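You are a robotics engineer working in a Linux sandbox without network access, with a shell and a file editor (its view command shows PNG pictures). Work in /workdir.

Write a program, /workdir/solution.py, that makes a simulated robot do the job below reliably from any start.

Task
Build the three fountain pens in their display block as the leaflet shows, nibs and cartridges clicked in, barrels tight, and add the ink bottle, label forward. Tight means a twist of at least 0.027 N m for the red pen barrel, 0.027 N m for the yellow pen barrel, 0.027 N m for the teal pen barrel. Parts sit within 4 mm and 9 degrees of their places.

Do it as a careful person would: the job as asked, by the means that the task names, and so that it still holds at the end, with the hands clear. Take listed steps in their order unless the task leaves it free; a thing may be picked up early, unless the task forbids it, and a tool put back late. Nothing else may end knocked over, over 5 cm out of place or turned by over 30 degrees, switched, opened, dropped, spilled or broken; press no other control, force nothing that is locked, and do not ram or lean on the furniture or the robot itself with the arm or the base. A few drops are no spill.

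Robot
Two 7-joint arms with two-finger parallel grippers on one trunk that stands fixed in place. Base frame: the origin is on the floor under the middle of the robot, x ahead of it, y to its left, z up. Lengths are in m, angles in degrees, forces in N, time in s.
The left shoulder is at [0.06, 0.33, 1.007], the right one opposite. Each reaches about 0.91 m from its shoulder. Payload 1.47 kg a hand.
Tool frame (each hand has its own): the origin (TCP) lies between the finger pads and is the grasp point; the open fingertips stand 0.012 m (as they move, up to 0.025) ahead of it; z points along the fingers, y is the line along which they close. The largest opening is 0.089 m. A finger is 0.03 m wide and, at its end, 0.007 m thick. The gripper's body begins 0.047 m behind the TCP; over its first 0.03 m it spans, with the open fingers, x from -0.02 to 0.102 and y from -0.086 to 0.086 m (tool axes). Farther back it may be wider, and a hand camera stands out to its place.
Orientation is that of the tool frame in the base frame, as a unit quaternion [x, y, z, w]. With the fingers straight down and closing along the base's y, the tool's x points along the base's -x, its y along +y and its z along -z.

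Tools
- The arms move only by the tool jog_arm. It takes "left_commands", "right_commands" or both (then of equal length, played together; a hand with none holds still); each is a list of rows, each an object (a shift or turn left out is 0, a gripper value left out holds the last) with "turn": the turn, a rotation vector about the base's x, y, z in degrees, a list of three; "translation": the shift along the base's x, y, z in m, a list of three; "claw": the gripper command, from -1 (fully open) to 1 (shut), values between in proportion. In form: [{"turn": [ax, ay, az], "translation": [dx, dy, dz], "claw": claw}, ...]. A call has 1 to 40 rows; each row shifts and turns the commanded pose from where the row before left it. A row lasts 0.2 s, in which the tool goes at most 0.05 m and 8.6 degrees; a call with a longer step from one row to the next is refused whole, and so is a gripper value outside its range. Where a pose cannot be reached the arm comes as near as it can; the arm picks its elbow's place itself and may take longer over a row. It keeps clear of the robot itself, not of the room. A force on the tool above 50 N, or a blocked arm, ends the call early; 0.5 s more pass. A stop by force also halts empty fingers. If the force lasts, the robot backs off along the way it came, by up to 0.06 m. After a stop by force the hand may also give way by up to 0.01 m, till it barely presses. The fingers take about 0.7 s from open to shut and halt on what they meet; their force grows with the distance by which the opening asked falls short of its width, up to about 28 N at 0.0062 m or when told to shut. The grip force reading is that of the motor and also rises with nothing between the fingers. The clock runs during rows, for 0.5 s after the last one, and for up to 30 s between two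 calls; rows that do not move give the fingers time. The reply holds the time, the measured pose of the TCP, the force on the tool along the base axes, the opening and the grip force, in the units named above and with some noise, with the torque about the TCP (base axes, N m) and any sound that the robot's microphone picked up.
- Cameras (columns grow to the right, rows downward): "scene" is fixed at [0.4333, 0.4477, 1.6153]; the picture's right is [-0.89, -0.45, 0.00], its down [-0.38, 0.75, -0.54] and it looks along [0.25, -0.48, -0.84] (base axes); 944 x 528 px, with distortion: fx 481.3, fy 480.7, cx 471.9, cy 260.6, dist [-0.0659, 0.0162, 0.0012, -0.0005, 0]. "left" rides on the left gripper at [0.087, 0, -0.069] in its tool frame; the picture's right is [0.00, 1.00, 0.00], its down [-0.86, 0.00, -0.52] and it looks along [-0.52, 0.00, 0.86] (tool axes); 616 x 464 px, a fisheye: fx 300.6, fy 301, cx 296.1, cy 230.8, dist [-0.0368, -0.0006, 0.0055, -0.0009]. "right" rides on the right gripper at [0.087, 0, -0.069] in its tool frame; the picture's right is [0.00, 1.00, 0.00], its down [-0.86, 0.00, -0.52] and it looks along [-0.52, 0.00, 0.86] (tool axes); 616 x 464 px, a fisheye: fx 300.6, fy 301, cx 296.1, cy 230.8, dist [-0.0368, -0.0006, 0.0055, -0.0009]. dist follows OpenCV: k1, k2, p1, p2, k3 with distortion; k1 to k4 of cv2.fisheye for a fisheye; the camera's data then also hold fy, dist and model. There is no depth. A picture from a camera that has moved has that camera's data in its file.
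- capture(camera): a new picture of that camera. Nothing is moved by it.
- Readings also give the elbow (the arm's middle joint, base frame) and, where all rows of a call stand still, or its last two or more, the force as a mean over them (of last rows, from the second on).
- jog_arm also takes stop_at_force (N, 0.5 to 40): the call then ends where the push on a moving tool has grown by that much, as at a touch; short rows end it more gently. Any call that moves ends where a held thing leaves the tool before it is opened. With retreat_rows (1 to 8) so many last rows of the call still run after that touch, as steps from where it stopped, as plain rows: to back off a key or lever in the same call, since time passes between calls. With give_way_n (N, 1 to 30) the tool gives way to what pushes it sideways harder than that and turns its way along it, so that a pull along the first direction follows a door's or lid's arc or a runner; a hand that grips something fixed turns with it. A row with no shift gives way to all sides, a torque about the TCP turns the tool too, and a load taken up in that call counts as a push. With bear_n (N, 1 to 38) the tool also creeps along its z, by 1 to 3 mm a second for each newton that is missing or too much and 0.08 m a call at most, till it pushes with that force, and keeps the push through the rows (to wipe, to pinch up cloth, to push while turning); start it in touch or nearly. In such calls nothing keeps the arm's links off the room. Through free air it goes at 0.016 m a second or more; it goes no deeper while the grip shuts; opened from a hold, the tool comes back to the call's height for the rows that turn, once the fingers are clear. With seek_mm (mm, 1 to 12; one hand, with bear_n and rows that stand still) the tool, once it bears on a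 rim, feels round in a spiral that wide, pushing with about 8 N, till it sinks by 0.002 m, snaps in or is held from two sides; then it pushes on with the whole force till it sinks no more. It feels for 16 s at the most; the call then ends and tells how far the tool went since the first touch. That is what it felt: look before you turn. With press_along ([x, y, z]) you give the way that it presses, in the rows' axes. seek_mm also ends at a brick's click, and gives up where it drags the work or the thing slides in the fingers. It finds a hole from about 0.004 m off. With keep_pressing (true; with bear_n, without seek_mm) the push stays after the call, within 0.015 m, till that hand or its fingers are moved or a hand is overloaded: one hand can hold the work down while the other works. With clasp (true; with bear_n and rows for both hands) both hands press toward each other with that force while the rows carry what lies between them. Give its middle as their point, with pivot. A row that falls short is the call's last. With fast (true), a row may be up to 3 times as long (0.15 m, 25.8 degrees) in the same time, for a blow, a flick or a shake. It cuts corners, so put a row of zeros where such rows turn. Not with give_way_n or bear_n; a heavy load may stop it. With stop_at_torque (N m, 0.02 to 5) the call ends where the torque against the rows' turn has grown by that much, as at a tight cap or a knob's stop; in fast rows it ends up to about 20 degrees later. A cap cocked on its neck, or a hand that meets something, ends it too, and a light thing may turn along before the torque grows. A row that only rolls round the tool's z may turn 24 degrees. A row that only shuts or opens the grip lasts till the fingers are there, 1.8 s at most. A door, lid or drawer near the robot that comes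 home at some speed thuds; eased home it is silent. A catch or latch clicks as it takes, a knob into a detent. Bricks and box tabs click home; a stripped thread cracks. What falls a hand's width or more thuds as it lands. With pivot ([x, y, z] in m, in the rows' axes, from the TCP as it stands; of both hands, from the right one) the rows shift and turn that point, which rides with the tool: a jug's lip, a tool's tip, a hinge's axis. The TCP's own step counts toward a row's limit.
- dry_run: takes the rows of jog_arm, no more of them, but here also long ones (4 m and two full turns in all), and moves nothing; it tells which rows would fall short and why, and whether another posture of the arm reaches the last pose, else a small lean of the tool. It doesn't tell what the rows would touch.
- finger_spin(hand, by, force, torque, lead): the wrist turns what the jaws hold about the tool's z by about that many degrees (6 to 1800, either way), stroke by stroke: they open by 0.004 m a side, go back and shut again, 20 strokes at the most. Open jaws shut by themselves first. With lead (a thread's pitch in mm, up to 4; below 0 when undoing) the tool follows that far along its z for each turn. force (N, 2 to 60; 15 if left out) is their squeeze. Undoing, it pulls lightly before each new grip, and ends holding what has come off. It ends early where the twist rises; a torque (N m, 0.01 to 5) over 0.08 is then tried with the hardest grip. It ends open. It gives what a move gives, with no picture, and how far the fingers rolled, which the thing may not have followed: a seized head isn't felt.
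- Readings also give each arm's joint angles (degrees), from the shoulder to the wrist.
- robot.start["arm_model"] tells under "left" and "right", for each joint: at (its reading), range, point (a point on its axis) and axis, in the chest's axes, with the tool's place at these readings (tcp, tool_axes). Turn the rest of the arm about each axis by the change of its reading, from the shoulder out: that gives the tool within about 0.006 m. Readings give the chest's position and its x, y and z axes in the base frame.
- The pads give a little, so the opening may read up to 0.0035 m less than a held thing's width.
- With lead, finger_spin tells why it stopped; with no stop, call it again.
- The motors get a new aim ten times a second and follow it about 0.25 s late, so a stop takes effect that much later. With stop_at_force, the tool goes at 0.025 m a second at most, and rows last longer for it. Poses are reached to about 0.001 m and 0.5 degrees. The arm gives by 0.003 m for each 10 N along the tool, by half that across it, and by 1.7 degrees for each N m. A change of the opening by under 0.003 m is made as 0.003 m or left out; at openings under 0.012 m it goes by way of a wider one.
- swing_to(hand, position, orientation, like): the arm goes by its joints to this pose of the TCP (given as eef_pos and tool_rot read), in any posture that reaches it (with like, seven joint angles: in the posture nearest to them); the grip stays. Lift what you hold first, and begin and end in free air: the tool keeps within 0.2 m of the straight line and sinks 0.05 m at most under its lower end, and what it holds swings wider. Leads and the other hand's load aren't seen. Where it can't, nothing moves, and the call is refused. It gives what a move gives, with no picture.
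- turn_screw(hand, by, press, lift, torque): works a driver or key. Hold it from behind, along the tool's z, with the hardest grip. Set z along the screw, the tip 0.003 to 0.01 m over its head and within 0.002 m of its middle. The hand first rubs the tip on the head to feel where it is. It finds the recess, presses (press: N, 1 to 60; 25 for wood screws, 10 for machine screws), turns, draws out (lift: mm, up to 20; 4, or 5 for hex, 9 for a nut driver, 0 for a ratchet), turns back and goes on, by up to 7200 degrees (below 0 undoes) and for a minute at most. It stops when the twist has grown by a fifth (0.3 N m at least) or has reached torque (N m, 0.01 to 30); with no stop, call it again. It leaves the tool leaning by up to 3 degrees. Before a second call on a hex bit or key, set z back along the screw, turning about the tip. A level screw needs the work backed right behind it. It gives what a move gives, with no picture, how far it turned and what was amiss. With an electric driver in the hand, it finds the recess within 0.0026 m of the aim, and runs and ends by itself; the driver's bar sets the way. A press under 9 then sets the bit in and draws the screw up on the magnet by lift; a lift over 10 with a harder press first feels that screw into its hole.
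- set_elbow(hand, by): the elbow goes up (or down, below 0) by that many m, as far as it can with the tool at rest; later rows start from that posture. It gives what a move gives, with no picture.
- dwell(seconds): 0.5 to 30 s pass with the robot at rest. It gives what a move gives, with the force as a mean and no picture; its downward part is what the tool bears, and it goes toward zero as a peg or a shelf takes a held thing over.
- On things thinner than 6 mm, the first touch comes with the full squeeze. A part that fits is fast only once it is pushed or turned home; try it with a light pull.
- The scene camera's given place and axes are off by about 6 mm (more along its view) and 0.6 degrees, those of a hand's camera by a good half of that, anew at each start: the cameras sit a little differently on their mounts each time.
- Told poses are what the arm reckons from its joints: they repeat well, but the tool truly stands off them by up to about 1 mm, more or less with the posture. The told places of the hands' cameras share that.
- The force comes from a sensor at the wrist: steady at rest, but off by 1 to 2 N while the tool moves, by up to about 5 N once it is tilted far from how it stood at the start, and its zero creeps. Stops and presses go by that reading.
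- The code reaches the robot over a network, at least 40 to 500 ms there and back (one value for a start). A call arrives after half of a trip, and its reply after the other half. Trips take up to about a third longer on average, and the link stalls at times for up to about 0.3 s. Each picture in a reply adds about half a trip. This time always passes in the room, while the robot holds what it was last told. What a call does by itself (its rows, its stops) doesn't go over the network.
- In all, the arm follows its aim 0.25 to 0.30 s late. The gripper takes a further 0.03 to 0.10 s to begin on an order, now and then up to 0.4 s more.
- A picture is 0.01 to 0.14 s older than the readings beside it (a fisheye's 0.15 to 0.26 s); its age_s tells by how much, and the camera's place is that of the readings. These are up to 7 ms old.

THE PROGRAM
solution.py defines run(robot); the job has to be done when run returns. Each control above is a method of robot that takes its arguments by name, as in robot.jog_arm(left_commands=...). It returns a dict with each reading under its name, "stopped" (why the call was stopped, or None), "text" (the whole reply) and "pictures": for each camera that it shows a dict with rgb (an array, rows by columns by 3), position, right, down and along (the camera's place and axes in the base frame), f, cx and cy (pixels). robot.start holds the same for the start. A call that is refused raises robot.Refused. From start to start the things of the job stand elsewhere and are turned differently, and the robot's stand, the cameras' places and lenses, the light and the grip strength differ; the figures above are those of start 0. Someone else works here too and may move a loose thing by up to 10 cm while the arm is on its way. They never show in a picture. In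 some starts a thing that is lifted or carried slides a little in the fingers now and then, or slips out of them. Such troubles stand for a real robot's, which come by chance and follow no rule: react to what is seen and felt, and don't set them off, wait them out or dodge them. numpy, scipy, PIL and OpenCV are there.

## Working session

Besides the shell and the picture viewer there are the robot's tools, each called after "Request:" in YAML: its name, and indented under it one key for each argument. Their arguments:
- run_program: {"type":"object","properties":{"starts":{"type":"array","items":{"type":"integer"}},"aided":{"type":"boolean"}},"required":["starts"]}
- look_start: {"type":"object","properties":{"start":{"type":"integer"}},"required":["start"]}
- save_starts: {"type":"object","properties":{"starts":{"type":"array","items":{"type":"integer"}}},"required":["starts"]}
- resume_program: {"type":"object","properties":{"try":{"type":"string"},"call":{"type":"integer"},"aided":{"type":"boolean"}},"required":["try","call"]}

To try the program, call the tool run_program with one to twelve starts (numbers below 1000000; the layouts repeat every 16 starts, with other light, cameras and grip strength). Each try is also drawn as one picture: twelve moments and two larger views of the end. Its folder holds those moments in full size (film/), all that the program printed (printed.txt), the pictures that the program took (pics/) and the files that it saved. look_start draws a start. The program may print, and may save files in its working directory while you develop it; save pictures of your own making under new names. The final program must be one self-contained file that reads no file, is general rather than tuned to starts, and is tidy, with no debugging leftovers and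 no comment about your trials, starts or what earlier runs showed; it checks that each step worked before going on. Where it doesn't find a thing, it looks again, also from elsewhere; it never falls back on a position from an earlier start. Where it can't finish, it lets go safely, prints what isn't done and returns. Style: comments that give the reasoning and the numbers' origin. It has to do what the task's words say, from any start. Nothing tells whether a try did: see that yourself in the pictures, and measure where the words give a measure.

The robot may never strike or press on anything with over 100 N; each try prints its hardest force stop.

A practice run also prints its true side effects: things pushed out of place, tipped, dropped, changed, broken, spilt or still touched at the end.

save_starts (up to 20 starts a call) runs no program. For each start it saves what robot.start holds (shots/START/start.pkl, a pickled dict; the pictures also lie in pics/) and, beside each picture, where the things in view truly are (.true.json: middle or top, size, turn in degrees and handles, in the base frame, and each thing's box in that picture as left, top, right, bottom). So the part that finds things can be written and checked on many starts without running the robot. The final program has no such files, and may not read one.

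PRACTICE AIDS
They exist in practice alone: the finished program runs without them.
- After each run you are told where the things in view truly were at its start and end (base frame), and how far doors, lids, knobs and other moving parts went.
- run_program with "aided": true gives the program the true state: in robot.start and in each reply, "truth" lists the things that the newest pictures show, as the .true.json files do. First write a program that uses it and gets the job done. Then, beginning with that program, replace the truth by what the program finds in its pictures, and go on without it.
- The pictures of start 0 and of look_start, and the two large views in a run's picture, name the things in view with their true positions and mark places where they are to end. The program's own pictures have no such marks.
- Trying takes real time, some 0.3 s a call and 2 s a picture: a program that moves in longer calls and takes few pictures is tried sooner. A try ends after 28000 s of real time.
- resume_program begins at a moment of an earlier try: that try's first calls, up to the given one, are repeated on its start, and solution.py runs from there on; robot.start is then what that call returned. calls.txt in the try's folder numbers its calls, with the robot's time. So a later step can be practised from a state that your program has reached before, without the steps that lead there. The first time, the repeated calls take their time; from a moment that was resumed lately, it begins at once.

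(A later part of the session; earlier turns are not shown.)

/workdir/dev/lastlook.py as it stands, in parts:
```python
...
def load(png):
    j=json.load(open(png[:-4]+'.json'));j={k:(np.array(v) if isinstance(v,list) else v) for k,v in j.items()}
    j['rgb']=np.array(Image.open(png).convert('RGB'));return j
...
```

View /workdir/runs/073_start134/film.png

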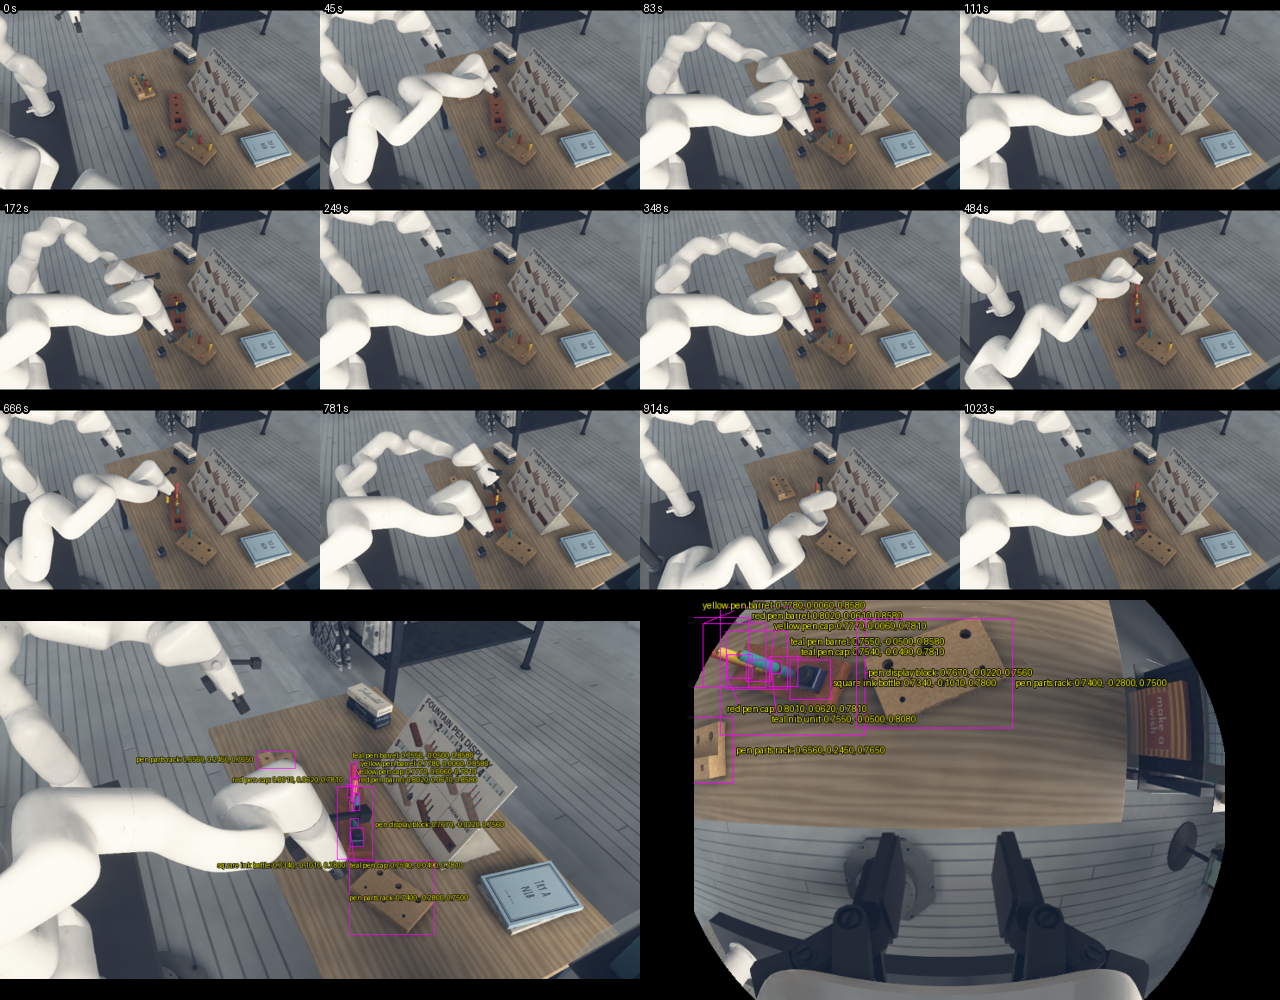

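```bash
cd /workdir && cut -c1-220 runs/073_start134/calls.txt | sed -n 1,8p; grep -n "snap" runs/073_start134/calls.txt | cut -c1-200; ls *.png dev/*.png 2>/dev/null | head -50; python3 - <<'E'
import json,glob
f=sorted(glob.glob('shots/*/pics/*scene*.true.json'))[0]
d=json.load(open(f)); 
print(f); 
for t in (d if isinstance(d,list) else d.get('things',d)): print(t)
E
```

```text
1 3.5 s swing_to
2 6.8 s swing_to
3 7.6 s jog_arm
4 8.7 s dwell
5 8.8 s capture
6 9.9 s jog_arm
7 11.0 s dwell
8 11.2 s capture
shots/0/pics/000_scene.true.json
{'name': 'pen display block', 'centre': [0.775, 0.008, 0.756], 'size': [0.25, 0.08, 0.032], 'yaw': -94.0, 'tilt': 0, 'foot_top_z': [0.74, 0.772], 'box': [368, 211, 467, 320]}
{'name': 'red pen cap', 'centre': [0.712, 0.273, 0.775], 'size': [0.017, 0.02, 0.062], 'yaw': -105.0, 'tilt': 0, 'foot_top_z': [0.744, 0.806], 'box': [367, 369, 382, 387]}
{'name': 'yellow pen cap', 'centre': [0.697, 0.215, 0.775], 'size': [0.017, 0.02, 0.062], 'yaw': -105.0, 'tilt': 0, 'foot_top_z': [0.744, 0.806], 'box': [392, 346, 405, 364]}
{'name': 'teal pen cap', 'centre': [0.727, 0.331, 0.775], 'size': [0.017, 0.02, 0.062], 'yaw': -105.0, 'tilt': 0, 'foot_top_z': [0.744, 0.806], 'box': [341, 394, 357, 412]}
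{'name': 'square ink bottle', 'centre': [0.578, -0.17, 0.77], 'size': [0.035, 0.035, 0.061], 'yaw': -58.0, 'tilt': 0, 'foot_top_z': [0.74, 0.801], 'box': [529, 220, 548, 247]}
{'name': 'red nib unit', 'centre': [0.637, 0.231, 0.785], 'size': [0.016, 0.016, 0.043], 'yaw': -105.0, 'tilt': 0, 'foot_top_z': [0.764, 0.807], 'box': [418, 369, 427, 381]}
{'name': 'red ink cartridge', 'centre': [0.705, -0.338, 0.769], 'size': [0.007, 0.007, 0.048], 'yaw': -84.0, 'tilt': 0, 'foot_top_z': [0.745, 0.793], 'box': [515, 156, 519, 168]}
{'name': 'red pen barrel', 'centre': [0.758, -0.272, 0.785], 'size': [0.016, 0.016, 0.08], 'yaw': -84.0, 'tilt': 0, 'foot_top_z': [0.745, 0.825], 'box': [481, 156, 489, 180]}
{'name': 'yellow nib unit', 'centre': [0.668, 0.347, 0.785], 'size': [0.016, 0.016, 0.043], 'yaw': -105.0, 'tilt': 0, 'foot_top_z': [0.764, 0.807], 'box': [367, 421, 378, 432]}
{'name': 'yellow ink cartridge', 'centre': [0.699, -0.278, 0.769], 'size': [0.007, 0.007, 0.048], 'yaw': -84.0, 'tilt': 0, 'foot_top_z': [0.745, 0.793], 'box': [508, 173, 511, 185]}
{'name': 'yellow pen barrel', 'centre': [0.765, -0.331, 0.785], 'size': [0.016, 0.016, 0.08], 'yaw': -84.0, 'tilt': 0, 'foot_top_z': [0.745, 0.825], 'box': [490, 139, 497, 162]}
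{'name': 'teal nib unit', 'centre': [0.652, 0.289, 0.785], 'size': [0.016, 0.016, 0.043], 'yaw': -105.0, 'tilt': 0, 'foot_top_z': [0.764, 0.807], 'box': [393, 394, 402, 405]}
{'name': 'teal ink cartridge', 'centre': [0.692, -0.219, 0.769], 'size': [0.007, 0.007, 0.048], 'yaw': -84.0, 'tilt': 0, 'foot_top_z': [0.745, 0.793], 'box': [499, 192, 503, 203]}
{'name': 'teal pen barrel', 'centre': [0.752, -0.212, 0.785], 'size': [0.016, 0.016, 0.08], 'yaw': -84.0, 'tilt': 0, 'foot_top_z': [0.745, 0.825], 'box': [473, 174, 480, 198]}
{'name': 'pen parts rack', 'centre': [0.684, 0.281, 0.765], 'size': [0.18, 0.11, 0.05], 'yaw': -105.0, 'tilt': 0, 'foot_top_z': [0.74, 0.79], 'box': [329, 340, 444, 455]}
{'name': 'pen parts rack', 'centre': [0.729, -0.275, 0.75], 'size': [0.18, 0.11, 0.02], 'yaw': -84.0, 'tilt': 0, 'foot_top_z': [0.74, 0.76], 'box': [462, 149, 530, 220]}
```

```bash
cd /workdir && ls pics | head -40; ls runs/002_start0/pics runs/003_start12/pics | grep png | tr '\n' ' '; cat dev/mont.py; ls /tmp/*.png | head -80
```

```text
m.png
m1.png
s.png
z.png
000_left.png 000_right.png 000_scene.png 002_left.png 005_left.png 007_left.png 009_left.png 012_left.png 014_left.png 016_left.png 020_right.png 023_right.png 025_right.png 027_right.png 030_right.png 031_scene.png 000_left.png 000_right.png 000_scene.png 004_left.png 005_right.png 006_scene.png 008_left.png 010_left.png 012_left.png 015_left.png 017_left.png 020_right.png 021_scene.png import sys
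from PIL import Image, ImageDraw
def mont(files,out,cols=2,scale=1.0,crop=None):
    ims=[Image.open(f).convert('RGB') for f in files]
    if crop: ims=[i.crop(crop) for i in ims]
    ims=[i.resize((int(i.width*scale),int(i.height*scale)),Image.LANCZOS) for i in ims]
    w=max(i.width for i in ims);h=max(i.height for i in ims)
    M=Image.new('RGB',(w*cols,h*((len(ims)+cols-1)//cols)))
    for k,i in enumerate(ims):
        ImageDraw.Draw(i).text((3,3),files[k].split('/')[-1],fill=(255,255,0))
        M.paste(i,((k%cols)*w,(k//cols)*h))
    M.save(out)
if __name__=='__main__':
    out=sys.argv[1];cols=int(sys.argv[2]);scale=float(sys.argv[3]);crop=None if sys.argv[4]=='-' else tuple(map(int,sys.argv[4].split(',')))
    mont(sys.argv[5:],out,cols,scale,crop)
/tmp/a.png
/tmp/b.png
/tmp/c.png
/tmp/clips.png
/tmp/hand.png
/tmp/m.png
/tmp/m0.png
/tmp/m1.png
/tmp/m2.png
/tmp/m3.png
```

```bash
cd /workdir && python3 dev/mont.py /tmp/lf.png 4 0.5 - runs/002_start0/pics/0{02,05,07,09,12,14,16}_left.png runs/002_start0/pics/0{20,23,25,27,30}_right.png
```

```text
(no output)
```

View /tmp/lf.png

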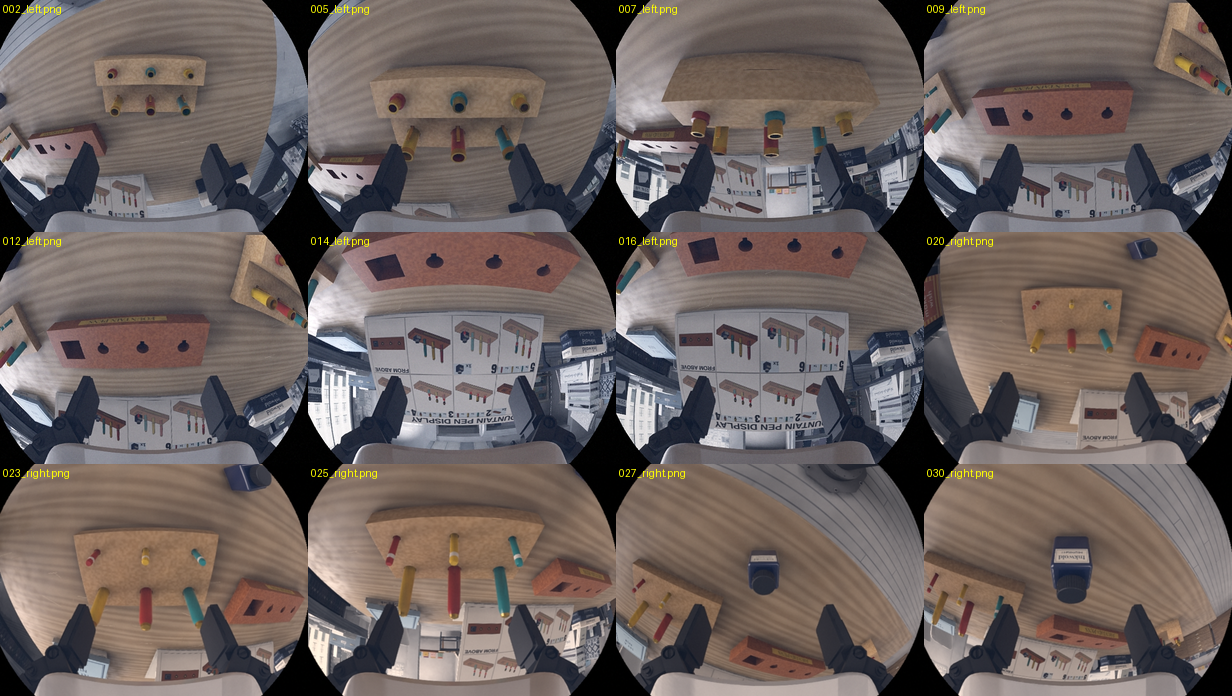

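```bash
cd /workdir && python3 - <<'E'
from PIL import Image
a=Image.open('runs/002_start0/pics/016_left.png').crop((110,140,490,420)).rotate(180).resize((1330,980),Image.LANCZOS)
a.save('/tmp/lf2.png')
E
python3 - <<'E'
import glob,os
from PIL import Image
fs=[]
for s in range(133,145):
    p=sorted(glob.glob(f'/workdir/runs/073_start{s}/pics/*_right.png'))[-1]
    fs.append(p)
from PIL import ImageDraw
W,H=400,270
M=Image.new('RGB',(W*4,H*3))
for k,f in enumerate(fs):
    i=Image.open(f).convert('RGB').crop((150,80,450,283)).rotate(180).resize((W,H),Image.LANCZOS)
    ImageDraw.Draw(i).text((3,3),str(133+k),fill=(255,255,0))
    M.paste(i,((k%4)*W,(k//4)*H))
M.save('/tmp/ends.png')
E
```

```text
(no output)
```

View /tmp/lf2.png

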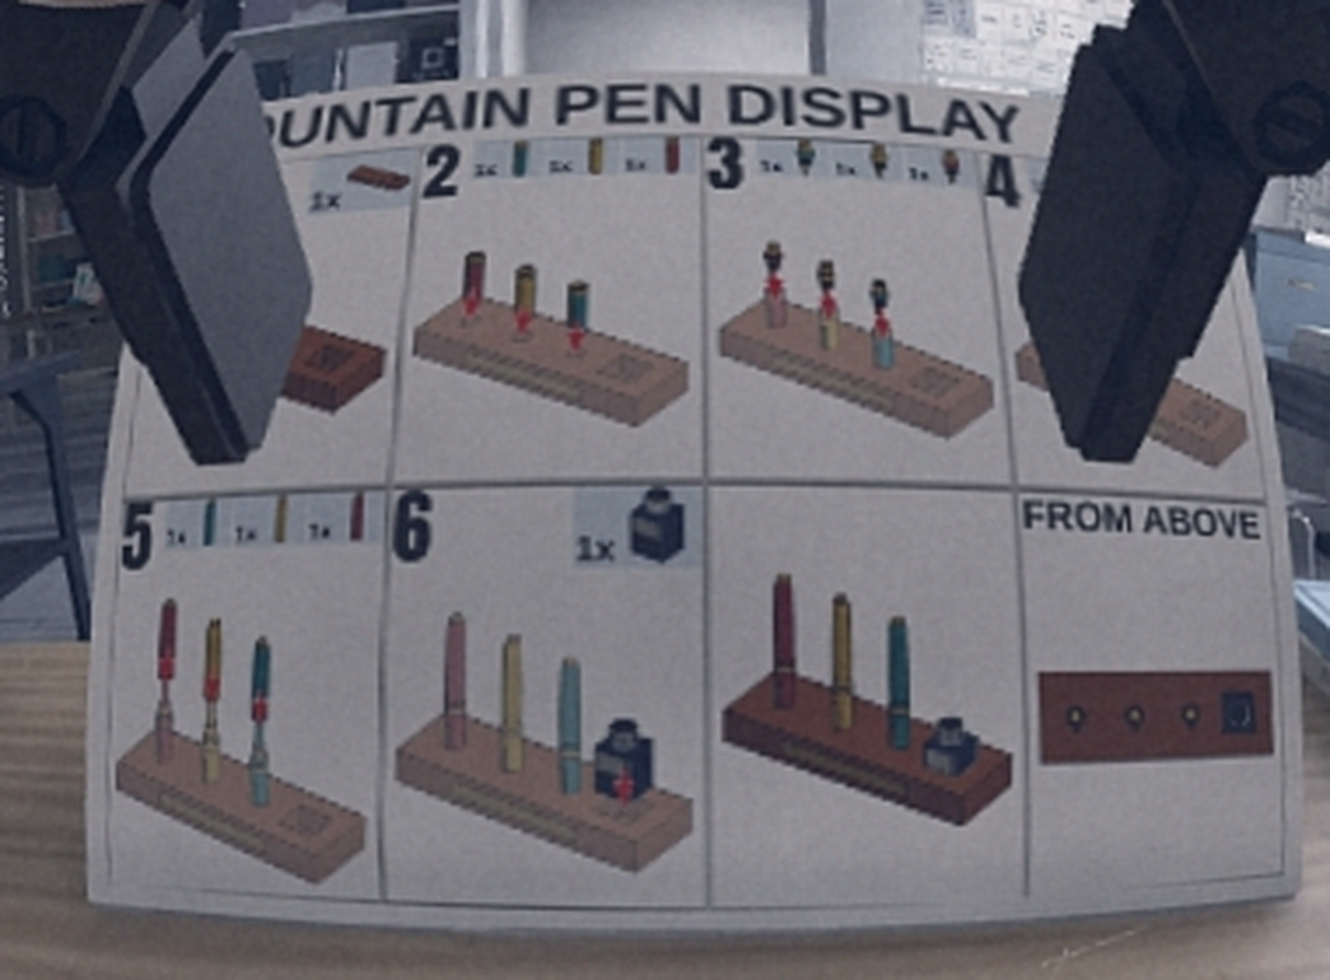

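View /tmp/ends.png

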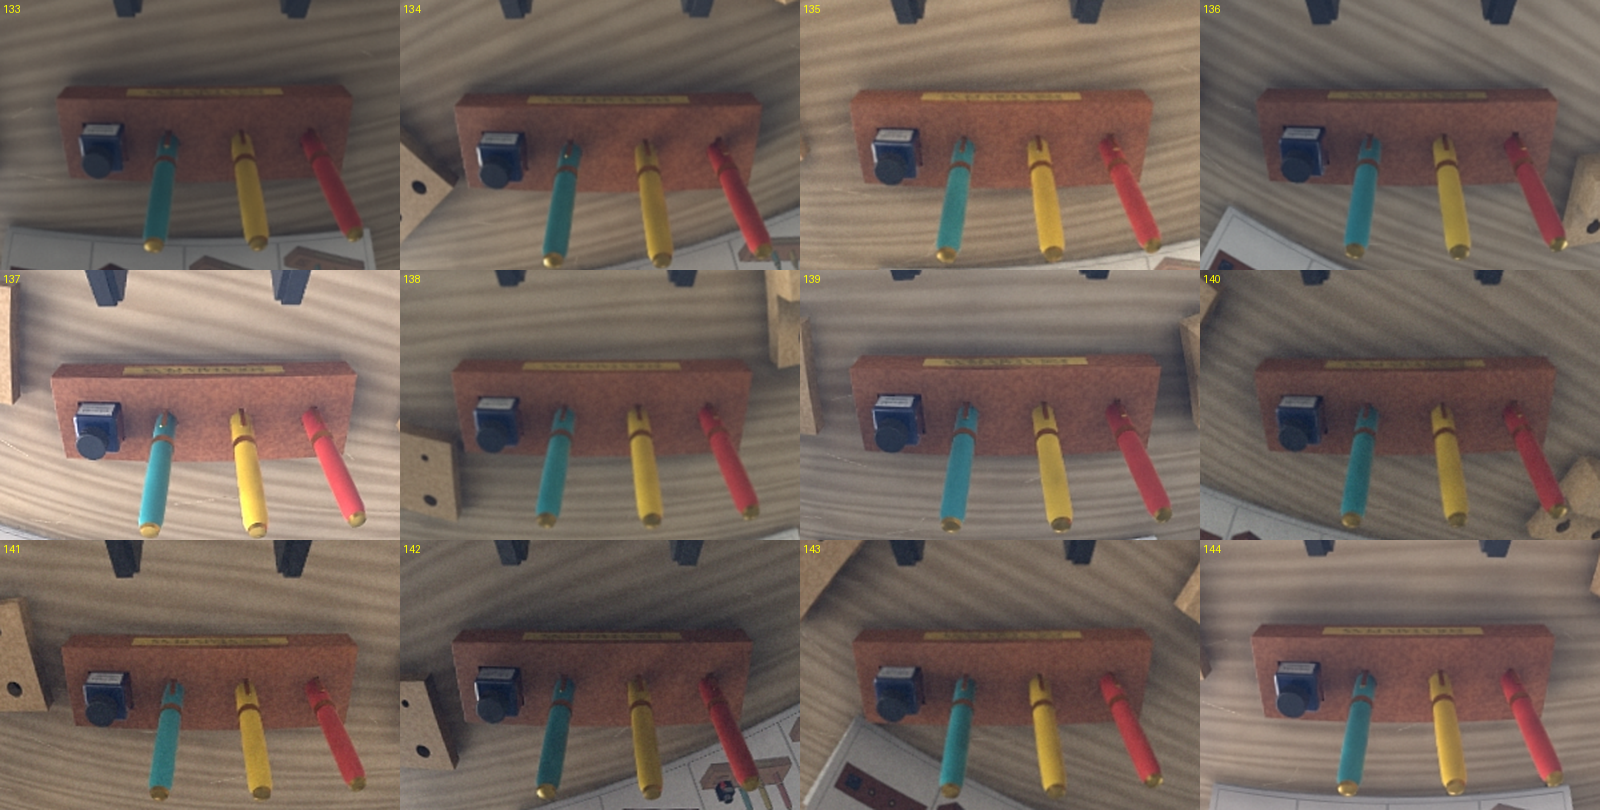

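Request:
run_program:
  starts: [145,146,147,148,149,150,151,152,153,154,155,156]
  aided: false

```text
start 145: the program ran to its end; ended at 1463 s after 853 calls; force stops 0; side effects: none; picture: runs/074_start145/film.png
truly, at the start (base frame, m): pen display block middle [0.791, -0.009, 0.756], turned -78.0 degrees; red pen cap middle [0.643, 0.234, 0.775], turned -103.0 degrees; yellow pen cap middle [0.63, 0.176, 0.775], turned -103.0 degrees; teal pen cap middle [0.657, 0.292, 0.775], turned -103.0 degrees; square ink bottle middle [0.607, -0.105, 0.77], turned -72.0 degrees; red nib unit middle [0.57, 0.19, 0.785], turned -103.0 degrees; red ink cartridge middle [0.671, -0.316, 0.769], turned -85.0 degrees; red pen barrel middle [0.725, -0.251, 0.785], turned -85.0 degrees; yellow nib unit middle [0.597, 0.306, 0.785], turned -103.0 degrees; yellow ink cartridge middle [0.666, -0.256, 0.769], turned -85.0 degrees; yellow pen barrel middle [0.731, -0.311, 0.785], turned -85.0 degrees; teal nib unit middle [0.583, 0.248, 0.785], turned -103.0 degrees; teal ink cartridge middle [0.661, -0.196, 0.769], turned -85.0 degrees; teal pen barrel middle [0.72, -0.191, 0.785], turned -85.0 degrees; pen parts rack middle [0.696, -0.254, 0.75], turned -85.0 degrees; pen parts rack middle [0.615, 0.241, 0.765], turned -103.0 degrees
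truly, at the end (base frame, m): pen display block middle [0.791, -0.009, 0.756], turned -78.0 degrees; red pen cap middle [0.771, 0.079, 0.781], turned -74.0 degrees; yellow pen cap middle [0.783, 0.02, 0.781], turned -76.0 degrees; teal pen cap middle [0.796, -0.038, 0.781], turned -80.0 degrees; square ink bottle middle [0.727, -0.086, 0.757], turned -62.0 degrees; red nib unit middle [0.772, 0.079, 0.808], turned -57.0 degrees; red pen barrel middle [0.772, 0.079, 0.858], turned -63.0 degrees; yellow nib unit middle [0.784, 0.02, 0.808], turned -79.0 degrees; yellow pen barrel middle [0.784, 0.02, 0.858], turned -60.0 degrees; teal nib unit middle [0.798, -0.038, 0.808], turned -78.0 degrees; teal ink cartridge middle [0.798, -0.038, 0.836], turned -80.0 degrees; teal pen barrel middle [0.798, -0.038, 0.858], turned -81.0 degrees; pen parts rack middle [0.615, 0.241, 0.765], turned -103.0 degrees; pen parts rack middle [0.695, -0.254, 0.75], turned -85.0 degrees
red cartridge: it slipped from the fingers
red cartridge: stopped in row 6 (right hand): the held thing left the tool; the commanded pose is now the measured one
ink bottle: stopped in row 7 (right hand): the held thing left the tool; the commanded pose is now the measured one
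ink bottle: the bottle's label does not show in its place
ink bottle: the bottle's label does not show in its place
ink bottle: the ink bottle is not to be seen
ink bottle: the bottle's label does not show in its place
ink bottle: the bottle's label does not show in its place
ink bottle: the bottle's label does not show in its place
ink bottle: the bottle's label does not show in its place
Not done: ink bottle

start 146: the program ran to its end; ended at 1085 s after 559 calls; force stops 0; side effects: none; picture: runs/074_start146/film.png
truly, at the start (base frame, m): pen display block middle [0.689, -0.001, 0.756], turned -69.0 degrees; red pen cap middle [0.737, 0.28, 0.775], turned -98.0 degrees; yellow pen cap middle [0.729, 0.22, 0.775], turned -98.0 degrees; teal pen cap middle [0.745, 0.339, 0.775], turned -98.0 degrees; square ink bottle middle [0.581, -0.23, 0.77], turned -47.0 degrees; red nib unit middle [0.668, 0.229, 0.785], turned -98.0 degrees; red ink cartridge middle [0.704, -0.331, 0.769], turned -114.0 degrees; red pen barrel middle [0.784, -0.301, 0.785], turned -114.0 degrees; yellow nib unit middle [0.684, 0.348, 0.785], turned -98.0 degrees; yellow ink cartridge middle [0.729, -0.276, 0.769], turned -114.0 degrees; yellow pen barrel middle [0.759, -0.356, 0.785], turned -114.0 degrees; teal nib unit middle [0.676, 0.288, 0.785], turned -98.0 degrees; teal ink cartridge middle [0.753, -0.222, 0.769], turned -114.0 degrees; teal pen barrel middle [0.808, -0.246, 0.785], turned -114.0 degrees; pen parts rack middle [0.756, -0.289, 0.75], turned -114.0 degrees; pen parts rack middle [0.709, 0.284, 0.765], turned -98.0 degrees
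truly, at the end (base frame, m): pen display block middle [0.689, -0.001, 0.756], turned -69.0 degrees; red pen cap middle [0.655, 0.082, 0.781], turned -67.0 degrees; yellow pen cap middle [0.678, 0.026, 0.781], turned -71.0 degrees; teal pen cap middle [0.698, -0.03, 0.781], turned -68.0 degrees; square ink bottle middle [0.721, -0.081, 0.78], turned -69.0 degrees; red nib unit middle [0.657, 0.083, 0.808], turned -65.0 degrees; red pen barrel middle [0.657, 0.083, 0.858], turned -78.0 degrees; yellow nib unit middle [0.679, 0.027, 0.808], turned -70.0 degrees; yellow pen barrel middle [0.679, 0.027, 0.858], turned -81.0 degrees; teal nib unit middle [0.699, -0.029, 0.808], turned -68.0 degrees; teal ink cartridge middle [0.699, -0.029, 0.836], turned -96.0 degrees; teal pen barrel middle [0.7, -0.03, 0.858], turned -92.0 degrees; pen parts rack middle [0.708, 0.283, 0.765], turned -98.0 degrees; pen parts rack middle [0.756, -0.289, 0.75], turned -114.0 degrees
Done.

start 147: the program ran to its end; ended at 1026 s after 511 calls; force stops 0; side effects: none; picture: runs/074_start147/film.png
truly, at the start (base frame, m): pen display block middle [0.739, 0.003, 0.756], turned -63.0 degrees; red pen cap middle [0.726, 0.285, 0.775], turned -57.0 degrees; yellow pen cap middle [0.759, 0.235, 0.775], turned -57.0 degrees; teal pen cap middle [0.694, 0.335, 0.775], turned -57.0 degrees; square ink bottle middle [0.555, -0.118, 0.77], turned -89.0 degrees; red nib unit middle [0.707, 0.201, 0.785], turned -57.0 degrees; red ink cartridge middle [0.67, -0.33, 0.769], turned -120.0 degrees; red pen barrel middle [0.752, -0.308, 0.785], turned -120.0 degrees; yellow nib unit middle [0.642, 0.302, 0.785], turned -57.0 degrees; yellow ink cartridge middle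 [0.7, -0.278, 0.769], turned -120.0 degrees; yellow pen barrel middle [0.722, -0.36, 0.785], turned -120.0 degrees; teal nib unit middle [0.674, 0.252, 0.785], turned -57.0 degrees; teal ink cartridge middle [0.729, -0.226, 0.769], turned -120.0 degrees; teal pen barrel middle [0.781, -0.256, 0.785], turned -120.0 degrees; pen parts rack middle [0.726, -0.293, 0.75], turned -120.0 degrees
truly, at the end (base frame, m): pen display block middle [0.739, 0.003, 0.756], turned -63.0 degrees; red pen cap middle [0.697, 0.083, 0.781], turned -62.0 degrees; yellow pen cap middle [0.724, 0.029, 0.781], turned -62.0 degrees; teal pen cap middle [0.751, -0.025, 0.781], turned -64.0 degrees; square ink bottle middle [0.777, -0.073, 0.78], turned -64.0 degrees; red nib unit middle [0.698, 0.083, 0.808], turned -61.0 degrees; red pen barrel middle [0.698, 0.083, 0.858], turned -86.0 degrees; yellow nib unit middle [0.725, 0.03, 0.808], turned -61.0 degrees; yellow pen barrel middle [0.725, 0.03, 0.858], turned -86.0 degrees; teal nib unit middle [0.752, -0.025, 0.808], turned -63.0 degrees; teal ink cartridge middle [0.752, -0.025, 0.836], turned -108.0 degrees; teal pen barrel middle [0.752, -0.025, 0.858], turned -100.0 degrees; pen parts rack middle [0.702, 0.27, 0.765], turned -57.0 degrees; pen parts rack middle [0.726, -0.293, 0.75], turned -120.0 degrees
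Done.

start 148: the program ran to its end; ended at 1008 s after 512 calls; force stops 0; side effects: none; picture: runs/074_start148/film.png
truly, at the start (base frame, m): pen display block middle [0.696, 0.024, 0.756], turned -96.0 degrees; red pen cap middle [0.705, 0.262, 0.775], turned -93.0 degrees; yellow pen cap middle [0.702, 0.202, 0.775], turned -93.0 degrees; teal pen cap middle [0.707, 0.322, 0.775], turned -93.0 degrees; square ink bottle middle [0.574, -0.187, 0.77], turned -55.0 degrees; red nib unit middle [0.64, 0.205, 0.785], turned -93.0 degrees; red ink cartridge middle [0.729, -0.305, 0.769], turned -99.0 degrees; red pen barrel middle [0.798, -0.255, 0.785], turned -99.0 degrees; yellow nib unit middle [0.646, 0.325, 0.785], turned -93.0 degrees; yellow ink cartridge middle [0.739, -0.245, 0.769], turned -99.0 degrees; yellow pen barrel middle [0.788, -0.314, 0.785], turned -99.0 degrees; teal nib unit middle [0.643, 0.265, 0.785], turned -93.0 degrees; teal ink cartridge middle [0.748, -0.186, 0.769], turned -99.0 degrees; teal pen barrel middle [0.807, -0.196, 0.785], turned -99.0 degrees; pen parts rack middle [0.676, 0.263, 0.765], turned -93.0 degrees
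truly, at the end (base frame, m): pen display block middle [0.695, 0.024, 0.756], turned -96.0 degrees; red pen cap middle [0.703, 0.114, 0.781], turned -98.0 degrees; yellow pen cap middle [0.697, 0.054, 0.781], turned -98.0 degrees; teal pen cap middle [0.69, -0.006, 0.781], turned -96.0 degrees; square ink bottle middle [0.686, -0.061, 0.78], turned -97.0 degrees; red nib unit middle [0.705, 0.114, 0.808], turned -97.0 degrees; red pen barrel middle [0.705, 0.114, 0.858], turned -74.0 degrees; yellow nib unit middle [0.698, 0.054, 0.808], turned -97.0 degrees; yellow pen barrel middle [0.698, 0.054, 0.858], turned -70.0 degrees; teal nib unit middle [0.691, -0.006, 0.808], turned -96.0 degrees; teal ink cartridge middle [0.691, -0.006, 0.836], turned -81.0 degrees; teal pen barrel middle [0.691, -0.006, 0.858], turned -80.0 degrees; pen parts rack middle [0.676, 0.264, 0.765], turned -93.0 degrees; pen parts rack middle [0.768, -0.25, 0.75], turned -99.0 degrees
Done.

start 149: the program ran to its end; ended at 1093 s after 569 calls; force stops 0; side effects: none; picture: runs/074_start149/film.png
truly, at the start (base frame, m): pen display block middle [0.792, 0.004, 0.756], turned -102.0 degrees; red pen cap middle [0.634, 0.202, 0.775], turned -71.0 degrees; yellow pen cap middle [0.653, 0.145, 0.775], turned -71.0 degrees; teal pen cap middle [0.615, 0.259, 0.775], turned -71.0 degrees; square ink bottle middle [0.575, -0.245, 0.77], turned -49.0 degrees; red nib unit middle [0.595, 0.125, 0.785], turned -71.0 degrees; red ink cartridge middle [0.682, -0.353, 0.769], turned -107.0 degrees; red pen barrel middle [0.756, -0.312, 0.785], turned -107.0 degrees; yellow nib unit middle [0.556, 0.239, 0.785], turned -71.0 degrees; yellow ink cartridge middle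 [0.699, -0.295, 0.769], turned -107.0 degrees; yellow pen barrel middle [0.739, -0.37, 0.785], turned -107.0 degrees; teal nib unit middle [0.576, 0.182, 0.785], turned -71.0 degrees; teal ink cartridge middle [0.716, -0.238, 0.769], turned -107.0 degrees; teal pen barrel middle [0.773, -0.255, 0.785], turned -107.0 degrees; pen parts rack middle [0.607, 0.193, 0.765], turned -71.0 degrees
truly, at the end (base frame, m): pen display block middle [0.792, 0.004, 0.756], turned -102.0 degrees; red pen cap middle [0.809, 0.092, 0.781], turned -103.0 degrees; yellow pen cap middle [0.797, 0.034, 0.781], turned -104.0 degrees; teal pen cap middle [0.785, -0.025, 0.781], turned -104.0 degrees; square ink bottle middle [0.774, -0.079, 0.78], turned -103.0 degrees; red nib unit middle [0.811, 0.092, 0.808], turned -103.0 degrees; red pen barrel middle [0.811, 0.092, 0.858], turned -80.0 degrees; yellow nib unit middle [0.798, 0.033, 0.808], turned -104.0 degrees; yellow pen barrel middle [0.798, 0.033, 0.858], turned -80.0 degrees; teal nib unit middle [0.786, -0.025, 0.808], turned -105.0 degrees; teal ink cartridge middle [0.786, -0.025, 0.836], turned -93.0 degrees; teal pen barrel middle [0.786, -0.025, 0.858], turned -92.0 degrees; pen parts rack middle [0.607, 0.193, 0.765], turned -71.0 degrees; pen parts rack middle [0.728, -0.304, 0.75], turned -107.0 degrees
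Done.

start 150: the program ran to its end; ended at 1066 s after 502 calls; force stops 0; side effects: none; picture: runs/074_start150/film.png
truly, at the start (base frame, m): pen display block middle [0.767, -0.022, 0.756], turned -113.0 degrees; red pen cap middle [0.685, 0.245, 0.775], turned -91.0 degrees; yellow pen cap middle [0.684, 0.185, 0.775], turned -91.0 degrees; teal pen cap middle [0.686, 0.305, 0.775], turned -91.0 degrees; square ink bottle middle [0.57, -0.24, 0.77], turned -80.0 degrees; red nib unit middle [0.622, 0.186, 0.785], turned -91.0 degrees; red ink cartridge middle [0.735, -0.347, 0.769], turned -68.0 degrees; red pen barrel middle [0.768, -0.268, 0.785], turned -68.0 degrees; yellow nib unit middle [0.624, 0.306, 0.785], turned -91.0 degrees; yellow ink cartridge middle [0.712, -0.291, 0.769], turned -68.0 degrees; yellow pen barrel middle [0.79, -0.324, 0.785], turned -68.0 degrees; teal nib unit middle [0.623, 0.246, 0.785], turned -91.0 degrees; teal ink cartridge middle [0.69, -0.235, 0.769], turned -68.0 degrees; teal pen barrel middle [0.745, -0.213, 0.785], turned -68.0 degrees; pen parts rack middle [0.656, 0.246, 0.765], turned -91.0 degrees
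truly, at the end (base frame, m): pen display block middle [0.767, -0.022, 0.756], turned -113.0 degrees; red pen cap middle [0.8, 0.062, 0.781], turned -115.0 degrees; yellow pen cap middle [0.777, 0.006, 0.781], turned -114.0 degrees; teal pen cap middle [0.754, -0.049, 0.781], turned -115.0 degrees; square ink bottle middle [0.734, -0.101, 0.78], turned -113.0 degrees; red pen barrel middle [0.802, 0.061, 0.858], turned -47.0 degrees; yellow nib unit middle [0.778, 0.006, 0.808], turned -98.0 degrees; yellow pen barrel middle [0.778, 0.006, 0.858], turned -43.0 degrees; teal nib unit middle [0.755, -0.05, 0.808], turned -117.0 degrees; teal ink cartridge middle [0.755, -0.05, 0.836], turned -59.0 degrees; teal pen barrel middle [0.755, -0.05, 0.858], turned -59.0 degrees; pen parts rack middle [0.656, 0.246, 0.765], turned -91.0 degrees; pen parts rack middle [0.74, -0.28, 0.75], turned -68.0 degrees
Done.

start 151: the program ran to its end; ended at 1071 s after 522 calls; force stops 0; side effects: none; picture: runs/074_start151/film.png
truly, at the start (base frame, m): pen display block middle [0.777, -0.014, 0.756], turned -102.0 degrees; red pen cap middle [0.641, 0.163, 0.775], turned -90.0 degrees; yellow pen cap middle [0.641, 0.103, 0.775], turned -90.0 degrees; teal pen cap middle [0.641, 0.223, 0.775], turned -90.0 degrees; square ink bottle middle [0.6, -0.116, 0.77], turned -96.0 degrees; red nib unit middle [0.58, 0.103, 0.785], turned -90.0 degrees; red ink cartridge middle [0.716, -0.372, 0.769], turned -76.0 degrees; red pen barrel middle [0.76, -0.3, 0.785], turned -76.0 degrees; yellow nib unit middle [0.58, 0.223, 0.785], turned -90.0 degrees; yellow ink cartridge middle [0.702, -0.314, 0.769], turned -76.0 degrees; yellow pen barrel middle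 [0.775, -0.358, 0.785], turned -76.0 degrees; teal nib unit middle [0.58, 0.163, 0.785], turned -90.0 degrees; teal ink cartridge middle [0.687, -0.256, 0.769], turned -76.0 degrees; teal pen barrel middle [0.745, -0.241, 0.785], turned -76.0 degrees; pen parts rack middle [0.613, 0.163, 0.765], turned -90.0 degrees; pack of birthday cards middle [0.566, -0.87, 0.95], turned -90.0 degrees
truly, at the end (base frame, m): pen display block middle [0.777, -0.014, 0.756], turned -102.0 degrees; red pen cap middle [0.795, 0.074, 0.781], turned -103.0 degrees; yellow pen cap middle [0.783, 0.015, 0.781], turned -105.0 degrees; teal pen cap middle [0.769, -0.043, 0.781], turned -105.0 degrees; square ink bottle middle [0.759, -0.098, 0.78], turned -103.0 degrees; red nib unit middle [0.796, 0.074, 0.808], turned -107.0 degrees; red pen barrel middle [0.796, 0.074, 0.858], turned -47.0 degrees; yellow nib unit middle [0.784, 0.015, 0.808], turned -107.0 degrees; yellow pen barrel middle [0.784, 0.015, 0.858], turned -53.0 degrees; teal nib unit middle [0.771, -0.044, 0.808], turned -105.0 degrees; teal ink cartridge middle [0.771, -0.044, 0.836], turned -60.0 degrees; teal pen barrel middle [0.771, -0.044, 0.858], turned -63.0 degrees; pen parts rack middle [0.613, 0.163, 0.765], turned -90.0 degrees; pen parts rack middle [0.73, -0.307, 0.75], turned -76.0 degrees
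Done.

start 152: the program ran to its end; ended at 973 s after 502 calls; force stops 0; side effects: none; picture: runs/074_start152/film.png
truly, at the start (base frame, m): pen display block middle [0.696, -0.015, 0.756], turned -66.0 degrees; red pen cap middle [0.691, 0.27, 0.775], turned -63.0 degrees; yellow pen cap middle [0.718, 0.216, 0.775], turned -63.0 degrees; teal pen cap middle [0.664, 0.323, 0.775], turned -63.0 degrees; square ink bottle middle [0.56, -0.081, 0.77], turned -45.0 degrees; red nib unit middle [0.663, 0.188, 0.785], turned -63.0 degrees; red ink cartridge middle [0.701, -0.354, 0.769], turned -113.0 degrees; red pen barrel middle [0.78, -0.322, 0.785], turned -113.0 degrees; yellow nib unit middle [0.609, 0.295, 0.785], turned -63.0 degrees; yellow ink cartridge middle [0.724, -0.298, 0.769], turned -113.0 degrees; yellow pen barrel middle [0.756, -0.377, 0.785], turned -113.0 degrees; teal nib unit middle [0.636, 0.242, 0.785], turned -63.0 degrees; teal ink cartridge middle [0.748, -0.243, 0.769], turned -113.0 degrees; teal pen barrel middle [0.803, -0.267, 0.785], turned -113.0 degrees
truly, at the end (base frame, m): pen display block middle [0.696, -0.015, 0.756], turned -66.0 degrees; red pen cap middle [0.657, 0.067, 0.781], turned -66.0 degrees; yellow pen cap middle [0.681, 0.012, 0.781], turned -62.0 degrees; teal pen cap middle [0.707, -0.043, 0.781], turned -65.0 degrees; square ink bottle middle [0.731, -0.092, 0.78], turned -66.0 degrees; red nib unit middle [0.659, 0.067, 0.808], turned -68.0 degrees; red pen barrel middle [0.659, 0.067, 0.858], turned -79.0 degrees; yellow nib unit middle [0.682, 0.012, 0.808], turned -65.0 degrees; yellow pen barrel middle [0.682, 0.012, 0.858], turned -78.0 degrees; teal nib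 unit middle [0.708, -0.043, 0.808], turned -64.0 degrees; teal ink cartridge middle [0.708, -0.043, 0.836], turned -94.0 degrees; teal pen barrel middle [0.708, -0.043, 0.858], turned -91.0 degrees; pen parts rack middle [0.666, 0.257, 0.765], turned -63.0 degrees; pen parts rack middle [0.752, -0.31, 0.75], turned -113.0 degrees
ink bottle: it was not between the fingers
Done.

start 153: the program ran to its end; ended at 1075 s after 517 calls; force stops 0; side effects: none; picture: runs/074_start153/film.png
truly, at the start (base frame, m): pen display block middle [0.723, 0.003, 0.756], turned -78.0 degrees; red pen cap middle [0.71, 0.291, 0.775], turned -104.0 degrees; yellow pen cap middle [0.695, 0.233, 0.775], turned -104.0 degrees; teal pen cap middle [0.724, 0.35, 0.775], turned -104.0 degrees; square ink bottle middle [0.562, -0.156, 0.77], turned -38.0 degrees; red nib unit middle [0.636, 0.248, 0.785], turned -104.0 degrees; red ink cartridge middle [0.675, -0.321, 0.769], turned -88.0 degrees; red pen barrel middle [0.733, -0.259, 0.785], turned -88.0 degrees; yellow nib unit middle [0.664, 0.364, 0.785], turned -104.0 degrees; yellow ink cartridge middle [0.673, -0.261, 0.769], turned -88.0 degrees; yellow pen barrel middle [0.735, -0.319, 0.785], turned -88.0 degrees; teal nib unit middle [0.65, 0.306, 0.785], turned -104.0 degrees; teal ink cartridge middle [0.671, -0.201, 0.769], turned -88.0 degrees; teal pen barrel middle [0.731, -0.199, 0.785], turned -88.0 degrees; pen parts rack middle [0.703, -0.26, 0.75], turned -88.0 degrees
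truly, at the end (base frame, m): pen display block middle [0.723, 0.003, 0.756], turned -78.0 degrees; red pen cap middle [0.702, 0.091, 0.781], turned -79.0 degrees; yellow pen cap middle [0.715, 0.032, 0.781], turned -76.0 degrees; teal pen cap middle [0.727, -0.027, 0.781], turned -79.0 degrees; square ink bottle middle [0.741, -0.079, 0.78], turned -78.0 degrees; red nib unit middle [0.703, 0.091, 0.808], turned -79.0 degrees; red pen barrel middle [0.703, 0.091, 0.858], turned -63.0 degrees; yellow nib unit middle [0.716, 0.032, 0.808], turned -77.0 degrees; yellow pen barrel middle [0.716, 0.032, 0.858], turned -60.0 degrees; teal nib unit middle [0.728, -0.027, 0.808], turned -79.0 degrees; teal ink cartridge middle [0.728, -0.027, 0.836], turned -79.0 degrees; teal pen barrel middle [0.728, -0.027, 0.858], turned -78.0 degrees; pen parts rack middle [0.682, 0.298, 0.765], turned -104.0 degrees; pen parts rack middle [0.703, -0.26, 0.75], turned -88.0 degrees
Done.

start 154: the program ran to its end; ended at 942 s after 481 calls; force stops 0; side effects: none; picture: runs/074_start154/film.png
truly, at the start (base frame, m): pen display block middle [0.696, -0.012, 0.756], turned -97.0 degrees; red pen cap middle [0.646, 0.237, 0.775], turned -87.0 degrees; yellow pen cap middle [0.649, 0.177, 0.775], turned -87.0 degrees; teal pen cap middle [0.642, 0.296, 0.775], turned -87.0 degrees; square ink bottle middle [0.55, -0.202, 0.77], turned -77.0 degrees; red nib unit middle [0.588, 0.173, 0.785], turned -87.0 degrees; red ink cartridge middle [0.706, -0.311, 0.769], turned -105.0 degrees; red pen barrel middle [0.779, -0.269, 0.785], turned -105.0 degrees; yellow nib unit middle [0.58, 0.293, 0.785], turned -87.0 degrees; yellow ink cartridge middle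 [0.721, -0.254, 0.769], turned -105.0 degrees; yellow pen barrel middle [0.764, -0.327, 0.785], turned -105.0 degrees; teal nib unit middle [0.584, 0.233, 0.785], turned -87.0 degrees; teal ink cartridge middle [0.737, -0.196, 0.769], turned -105.0 degrees; teal pen barrel middle [0.795, -0.211, 0.785], turned -105.0 degrees; pen parts rack middle [0.617, 0.235, 0.765], turned -87.0 degrees
truly, at the end (base frame, m): pen display block middle [0.696, -0.012, 0.756], turned -97.0 degrees; red pen cap middle [0.706, 0.078, 0.781], turned -98.0 degrees; yellow pen cap middle [0.698, 0.018, 0.781], turned -99.0 degrees; teal pen cap middle [0.692, -0.042, 0.781], turned -99.0 degrees; square ink bottle middle [0.687, -0.097, 0.78], turned -97.0 degrees; red nib unit middle [0.707, 0.077, 0.808], turned -98.0 degrees; red pen barrel middle [0.707, 0.077, 0.858], turned -80.0 degrees; yellow nib unit middle [0.7, 0.018, 0.808], turned -101.0 degrees; yellow pen barrel middle [0.7, 0.017, 0.858], turned -80.0 degrees; teal nib unit middle [0.693, -0.042, 0.808], turned -100.0 degrees; teal ink cartridge middle [0.693, -0.042, 0.836], turned -94.0 degrees; teal pen barrel middle [0.693, -0.042, 0.858], turned -91.0 degrees; pen parts rack middle [0.617, 0.235, 0.765], turned -87.0 degrees; pen parts rack middle [0.75, -0.262, 0.75], turned -105.0 degrees
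Done.

start 155: the program ran to its end; ended at 976 s after 494 calls; force stops 0; side effects: none; picture: runs/074_start155/film.png
truly, at the start (base frame, m): pen display block middle [0.749, -0.017, 0.756], turned -93.0 degrees; red pen cap middle [0.742, 0.247, 0.775], turned -74.0 degrees; yellow pen cap middle [0.759, 0.189, 0.775], turned -74.0 degrees; teal pen cap middle [0.725, 0.304, 0.775], turned -74.0 degrees; square ink bottle middle [0.572, -0.232, 0.77], turned -86.0 degrees; red nib unit middle [0.7, 0.172, 0.785], turned -74.0 degrees; red ink cartridge middle [0.675, -0.335, 0.769], turned -96.0 degrees; red pen barrel middle [0.741, -0.282, 0.785], turned -96.0 degrees; yellow nib unit middle [0.666, 0.287, 0.785], turned -74.0 degrees; yellow ink cartridge middle [0.681, -0.275, 0.769], turned -96.0 degrees; yellow pen barrel middle [0.734, -0.342, 0.785], turned -96.0 degrees; teal nib unit middle [0.683, 0.229, 0.785], turned -74.0 degrees; teal ink cartridge middle [0.688, -0.216, 0.769], turned -96.0 degrees; teal pen barrel middle [0.747, -0.222, 0.785], turned -96.0 degrees; pen parts rack middle [0.711, -0.279, 0.75], turned -96.0 degrees
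truly, at the end (base frame, m): pen display block middle [0.749, -0.017, 0.756], turned -93.0 degrees; red pen cap middle [0.752, 0.072, 0.781], turned -91.0 degrees; yellow pen cap middle [0.749, 0.013, 0.781], turned -91.0 degrees; teal pen cap middle [0.745, -0.047, 0.781], turned -94.0 degrees; square ink bottle middle [0.746, -0.103, 0.78], turned -93.0 degrees; red nib unit middle [0.753, 0.072, 0.808], turned -93.0 degrees; red pen barrel middle [0.753, 0.072, 0.858], turned -71.0 degrees; yellow nib unit middle [0.75, 0.013, 0.808], turned -93.0 degrees; yellow pen barrel middle [0.75, 0.013, 0.858], turned -68.0 degrees; teal nib unit middle [0.747, -0.047, 0.808], turned -95.0 degrees; teal ink cartridge middle [0.747, -0.047, 0.836], turned -86.0 degrees; teal pen barrel middle [0.747, -0.047, 0.858], turned -83.0 degrees; pen parts rack middle [0.714, 0.238, 0.765], turned -74.0 degrees; pen parts rack middle [0.711, -0.279, 0.75], turned -96.0 degrees
Done.

start 156: the program ran to its end; ended at 1440 s after 643 calls; force stops 0; side effects: none; picture: runs/074_start156/film.png
truly, at the start (base frame, m): pen display block middle [0.699, -0.007, 0.756], turned -64.0 degrees; red pen cap middle [0.765, 0.283, 0.775], turned -89.0 degrees; yellow pen cap middle [0.765, 0.223, 0.775], turned -89.0 degrees; teal pen cap middle [0.764, 0.343, 0.775], turned -89.0 degrees; square ink bottle middle [0.574, -0.195, 0.77], turned -64.0 degrees; red nib unit middle [0.704, 0.223, 0.785], turned -89.0 degrees; red ink cartridge middle [0.664, -0.343, 0.769], turned -103.0 degrees; red pen barrel middle [0.736, -0.299, 0.785], turned -103.0 degrees; yellow nib unit middle [0.702, 0.343, 0.785], turned -89.0 degrees; yellow ink cartridge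 middle [0.677, -0.285, 0.769], turned -103.0 degrees; yellow pen barrel middle [0.722, -0.357, 0.785], turned -103.0 degrees; teal nib unit middle [0.703, 0.283, 0.785], turned -89.0 degrees; teal ink cartridge middle [0.691, -0.227, 0.769], turned -103.0 degrees; teal pen barrel middle [0.749, -0.24, 0.785], turned -103.0 degrees; pen parts rack middle [0.706, -0.292, 0.75], turned -103.0 degrees
truly, at the end (base frame, m): pen display block middle [0.699, -0.007, 0.756], turned -64.0 degrees; red pen cap middle [0.659, 0.073, 0.781], turned -66.0 degrees; yellow pen cap middle [0.684, 0.02, 0.781], turned -60.0 degrees; teal pen cap middle [0.71, -0.035, 0.781], turned -65.0 degrees; square ink bottle middle [0.736, -0.083, 0.78], turned -64.0 degrees; red nib unit middle [0.66, 0.074, 0.808], turned -66.0 degrees; red pen barrel middle [0.66, 0.074, 0.858], turned -75.0 degrees; yellow nib unit middle [0.686, 0.02, 0.808], turned -61.0 degrees; yellow pen barrel middle [0.686, 0.02, 0.858], turned -68.0 degrees; teal nib unit middle [0.711, -0.034, 0.808], turned -176.0 degrees; teal ink cartridge middle [0.711, -0.034, 0.836], turned -87.0 degrees; teal pen barrel middle [0.711, -0.034, 0.858], turned -83.0 degrees; pen parts rack middle [0.706, -0.29, 0.75], turned -104.0 degrees; pen parts rack middle [0.736, 0.284, 0.765], turned -89.0 degrees
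teal nib: stopped in row 10 (left hand): the held thing left the tool; the commanded pose is now the measured one
Done.
```

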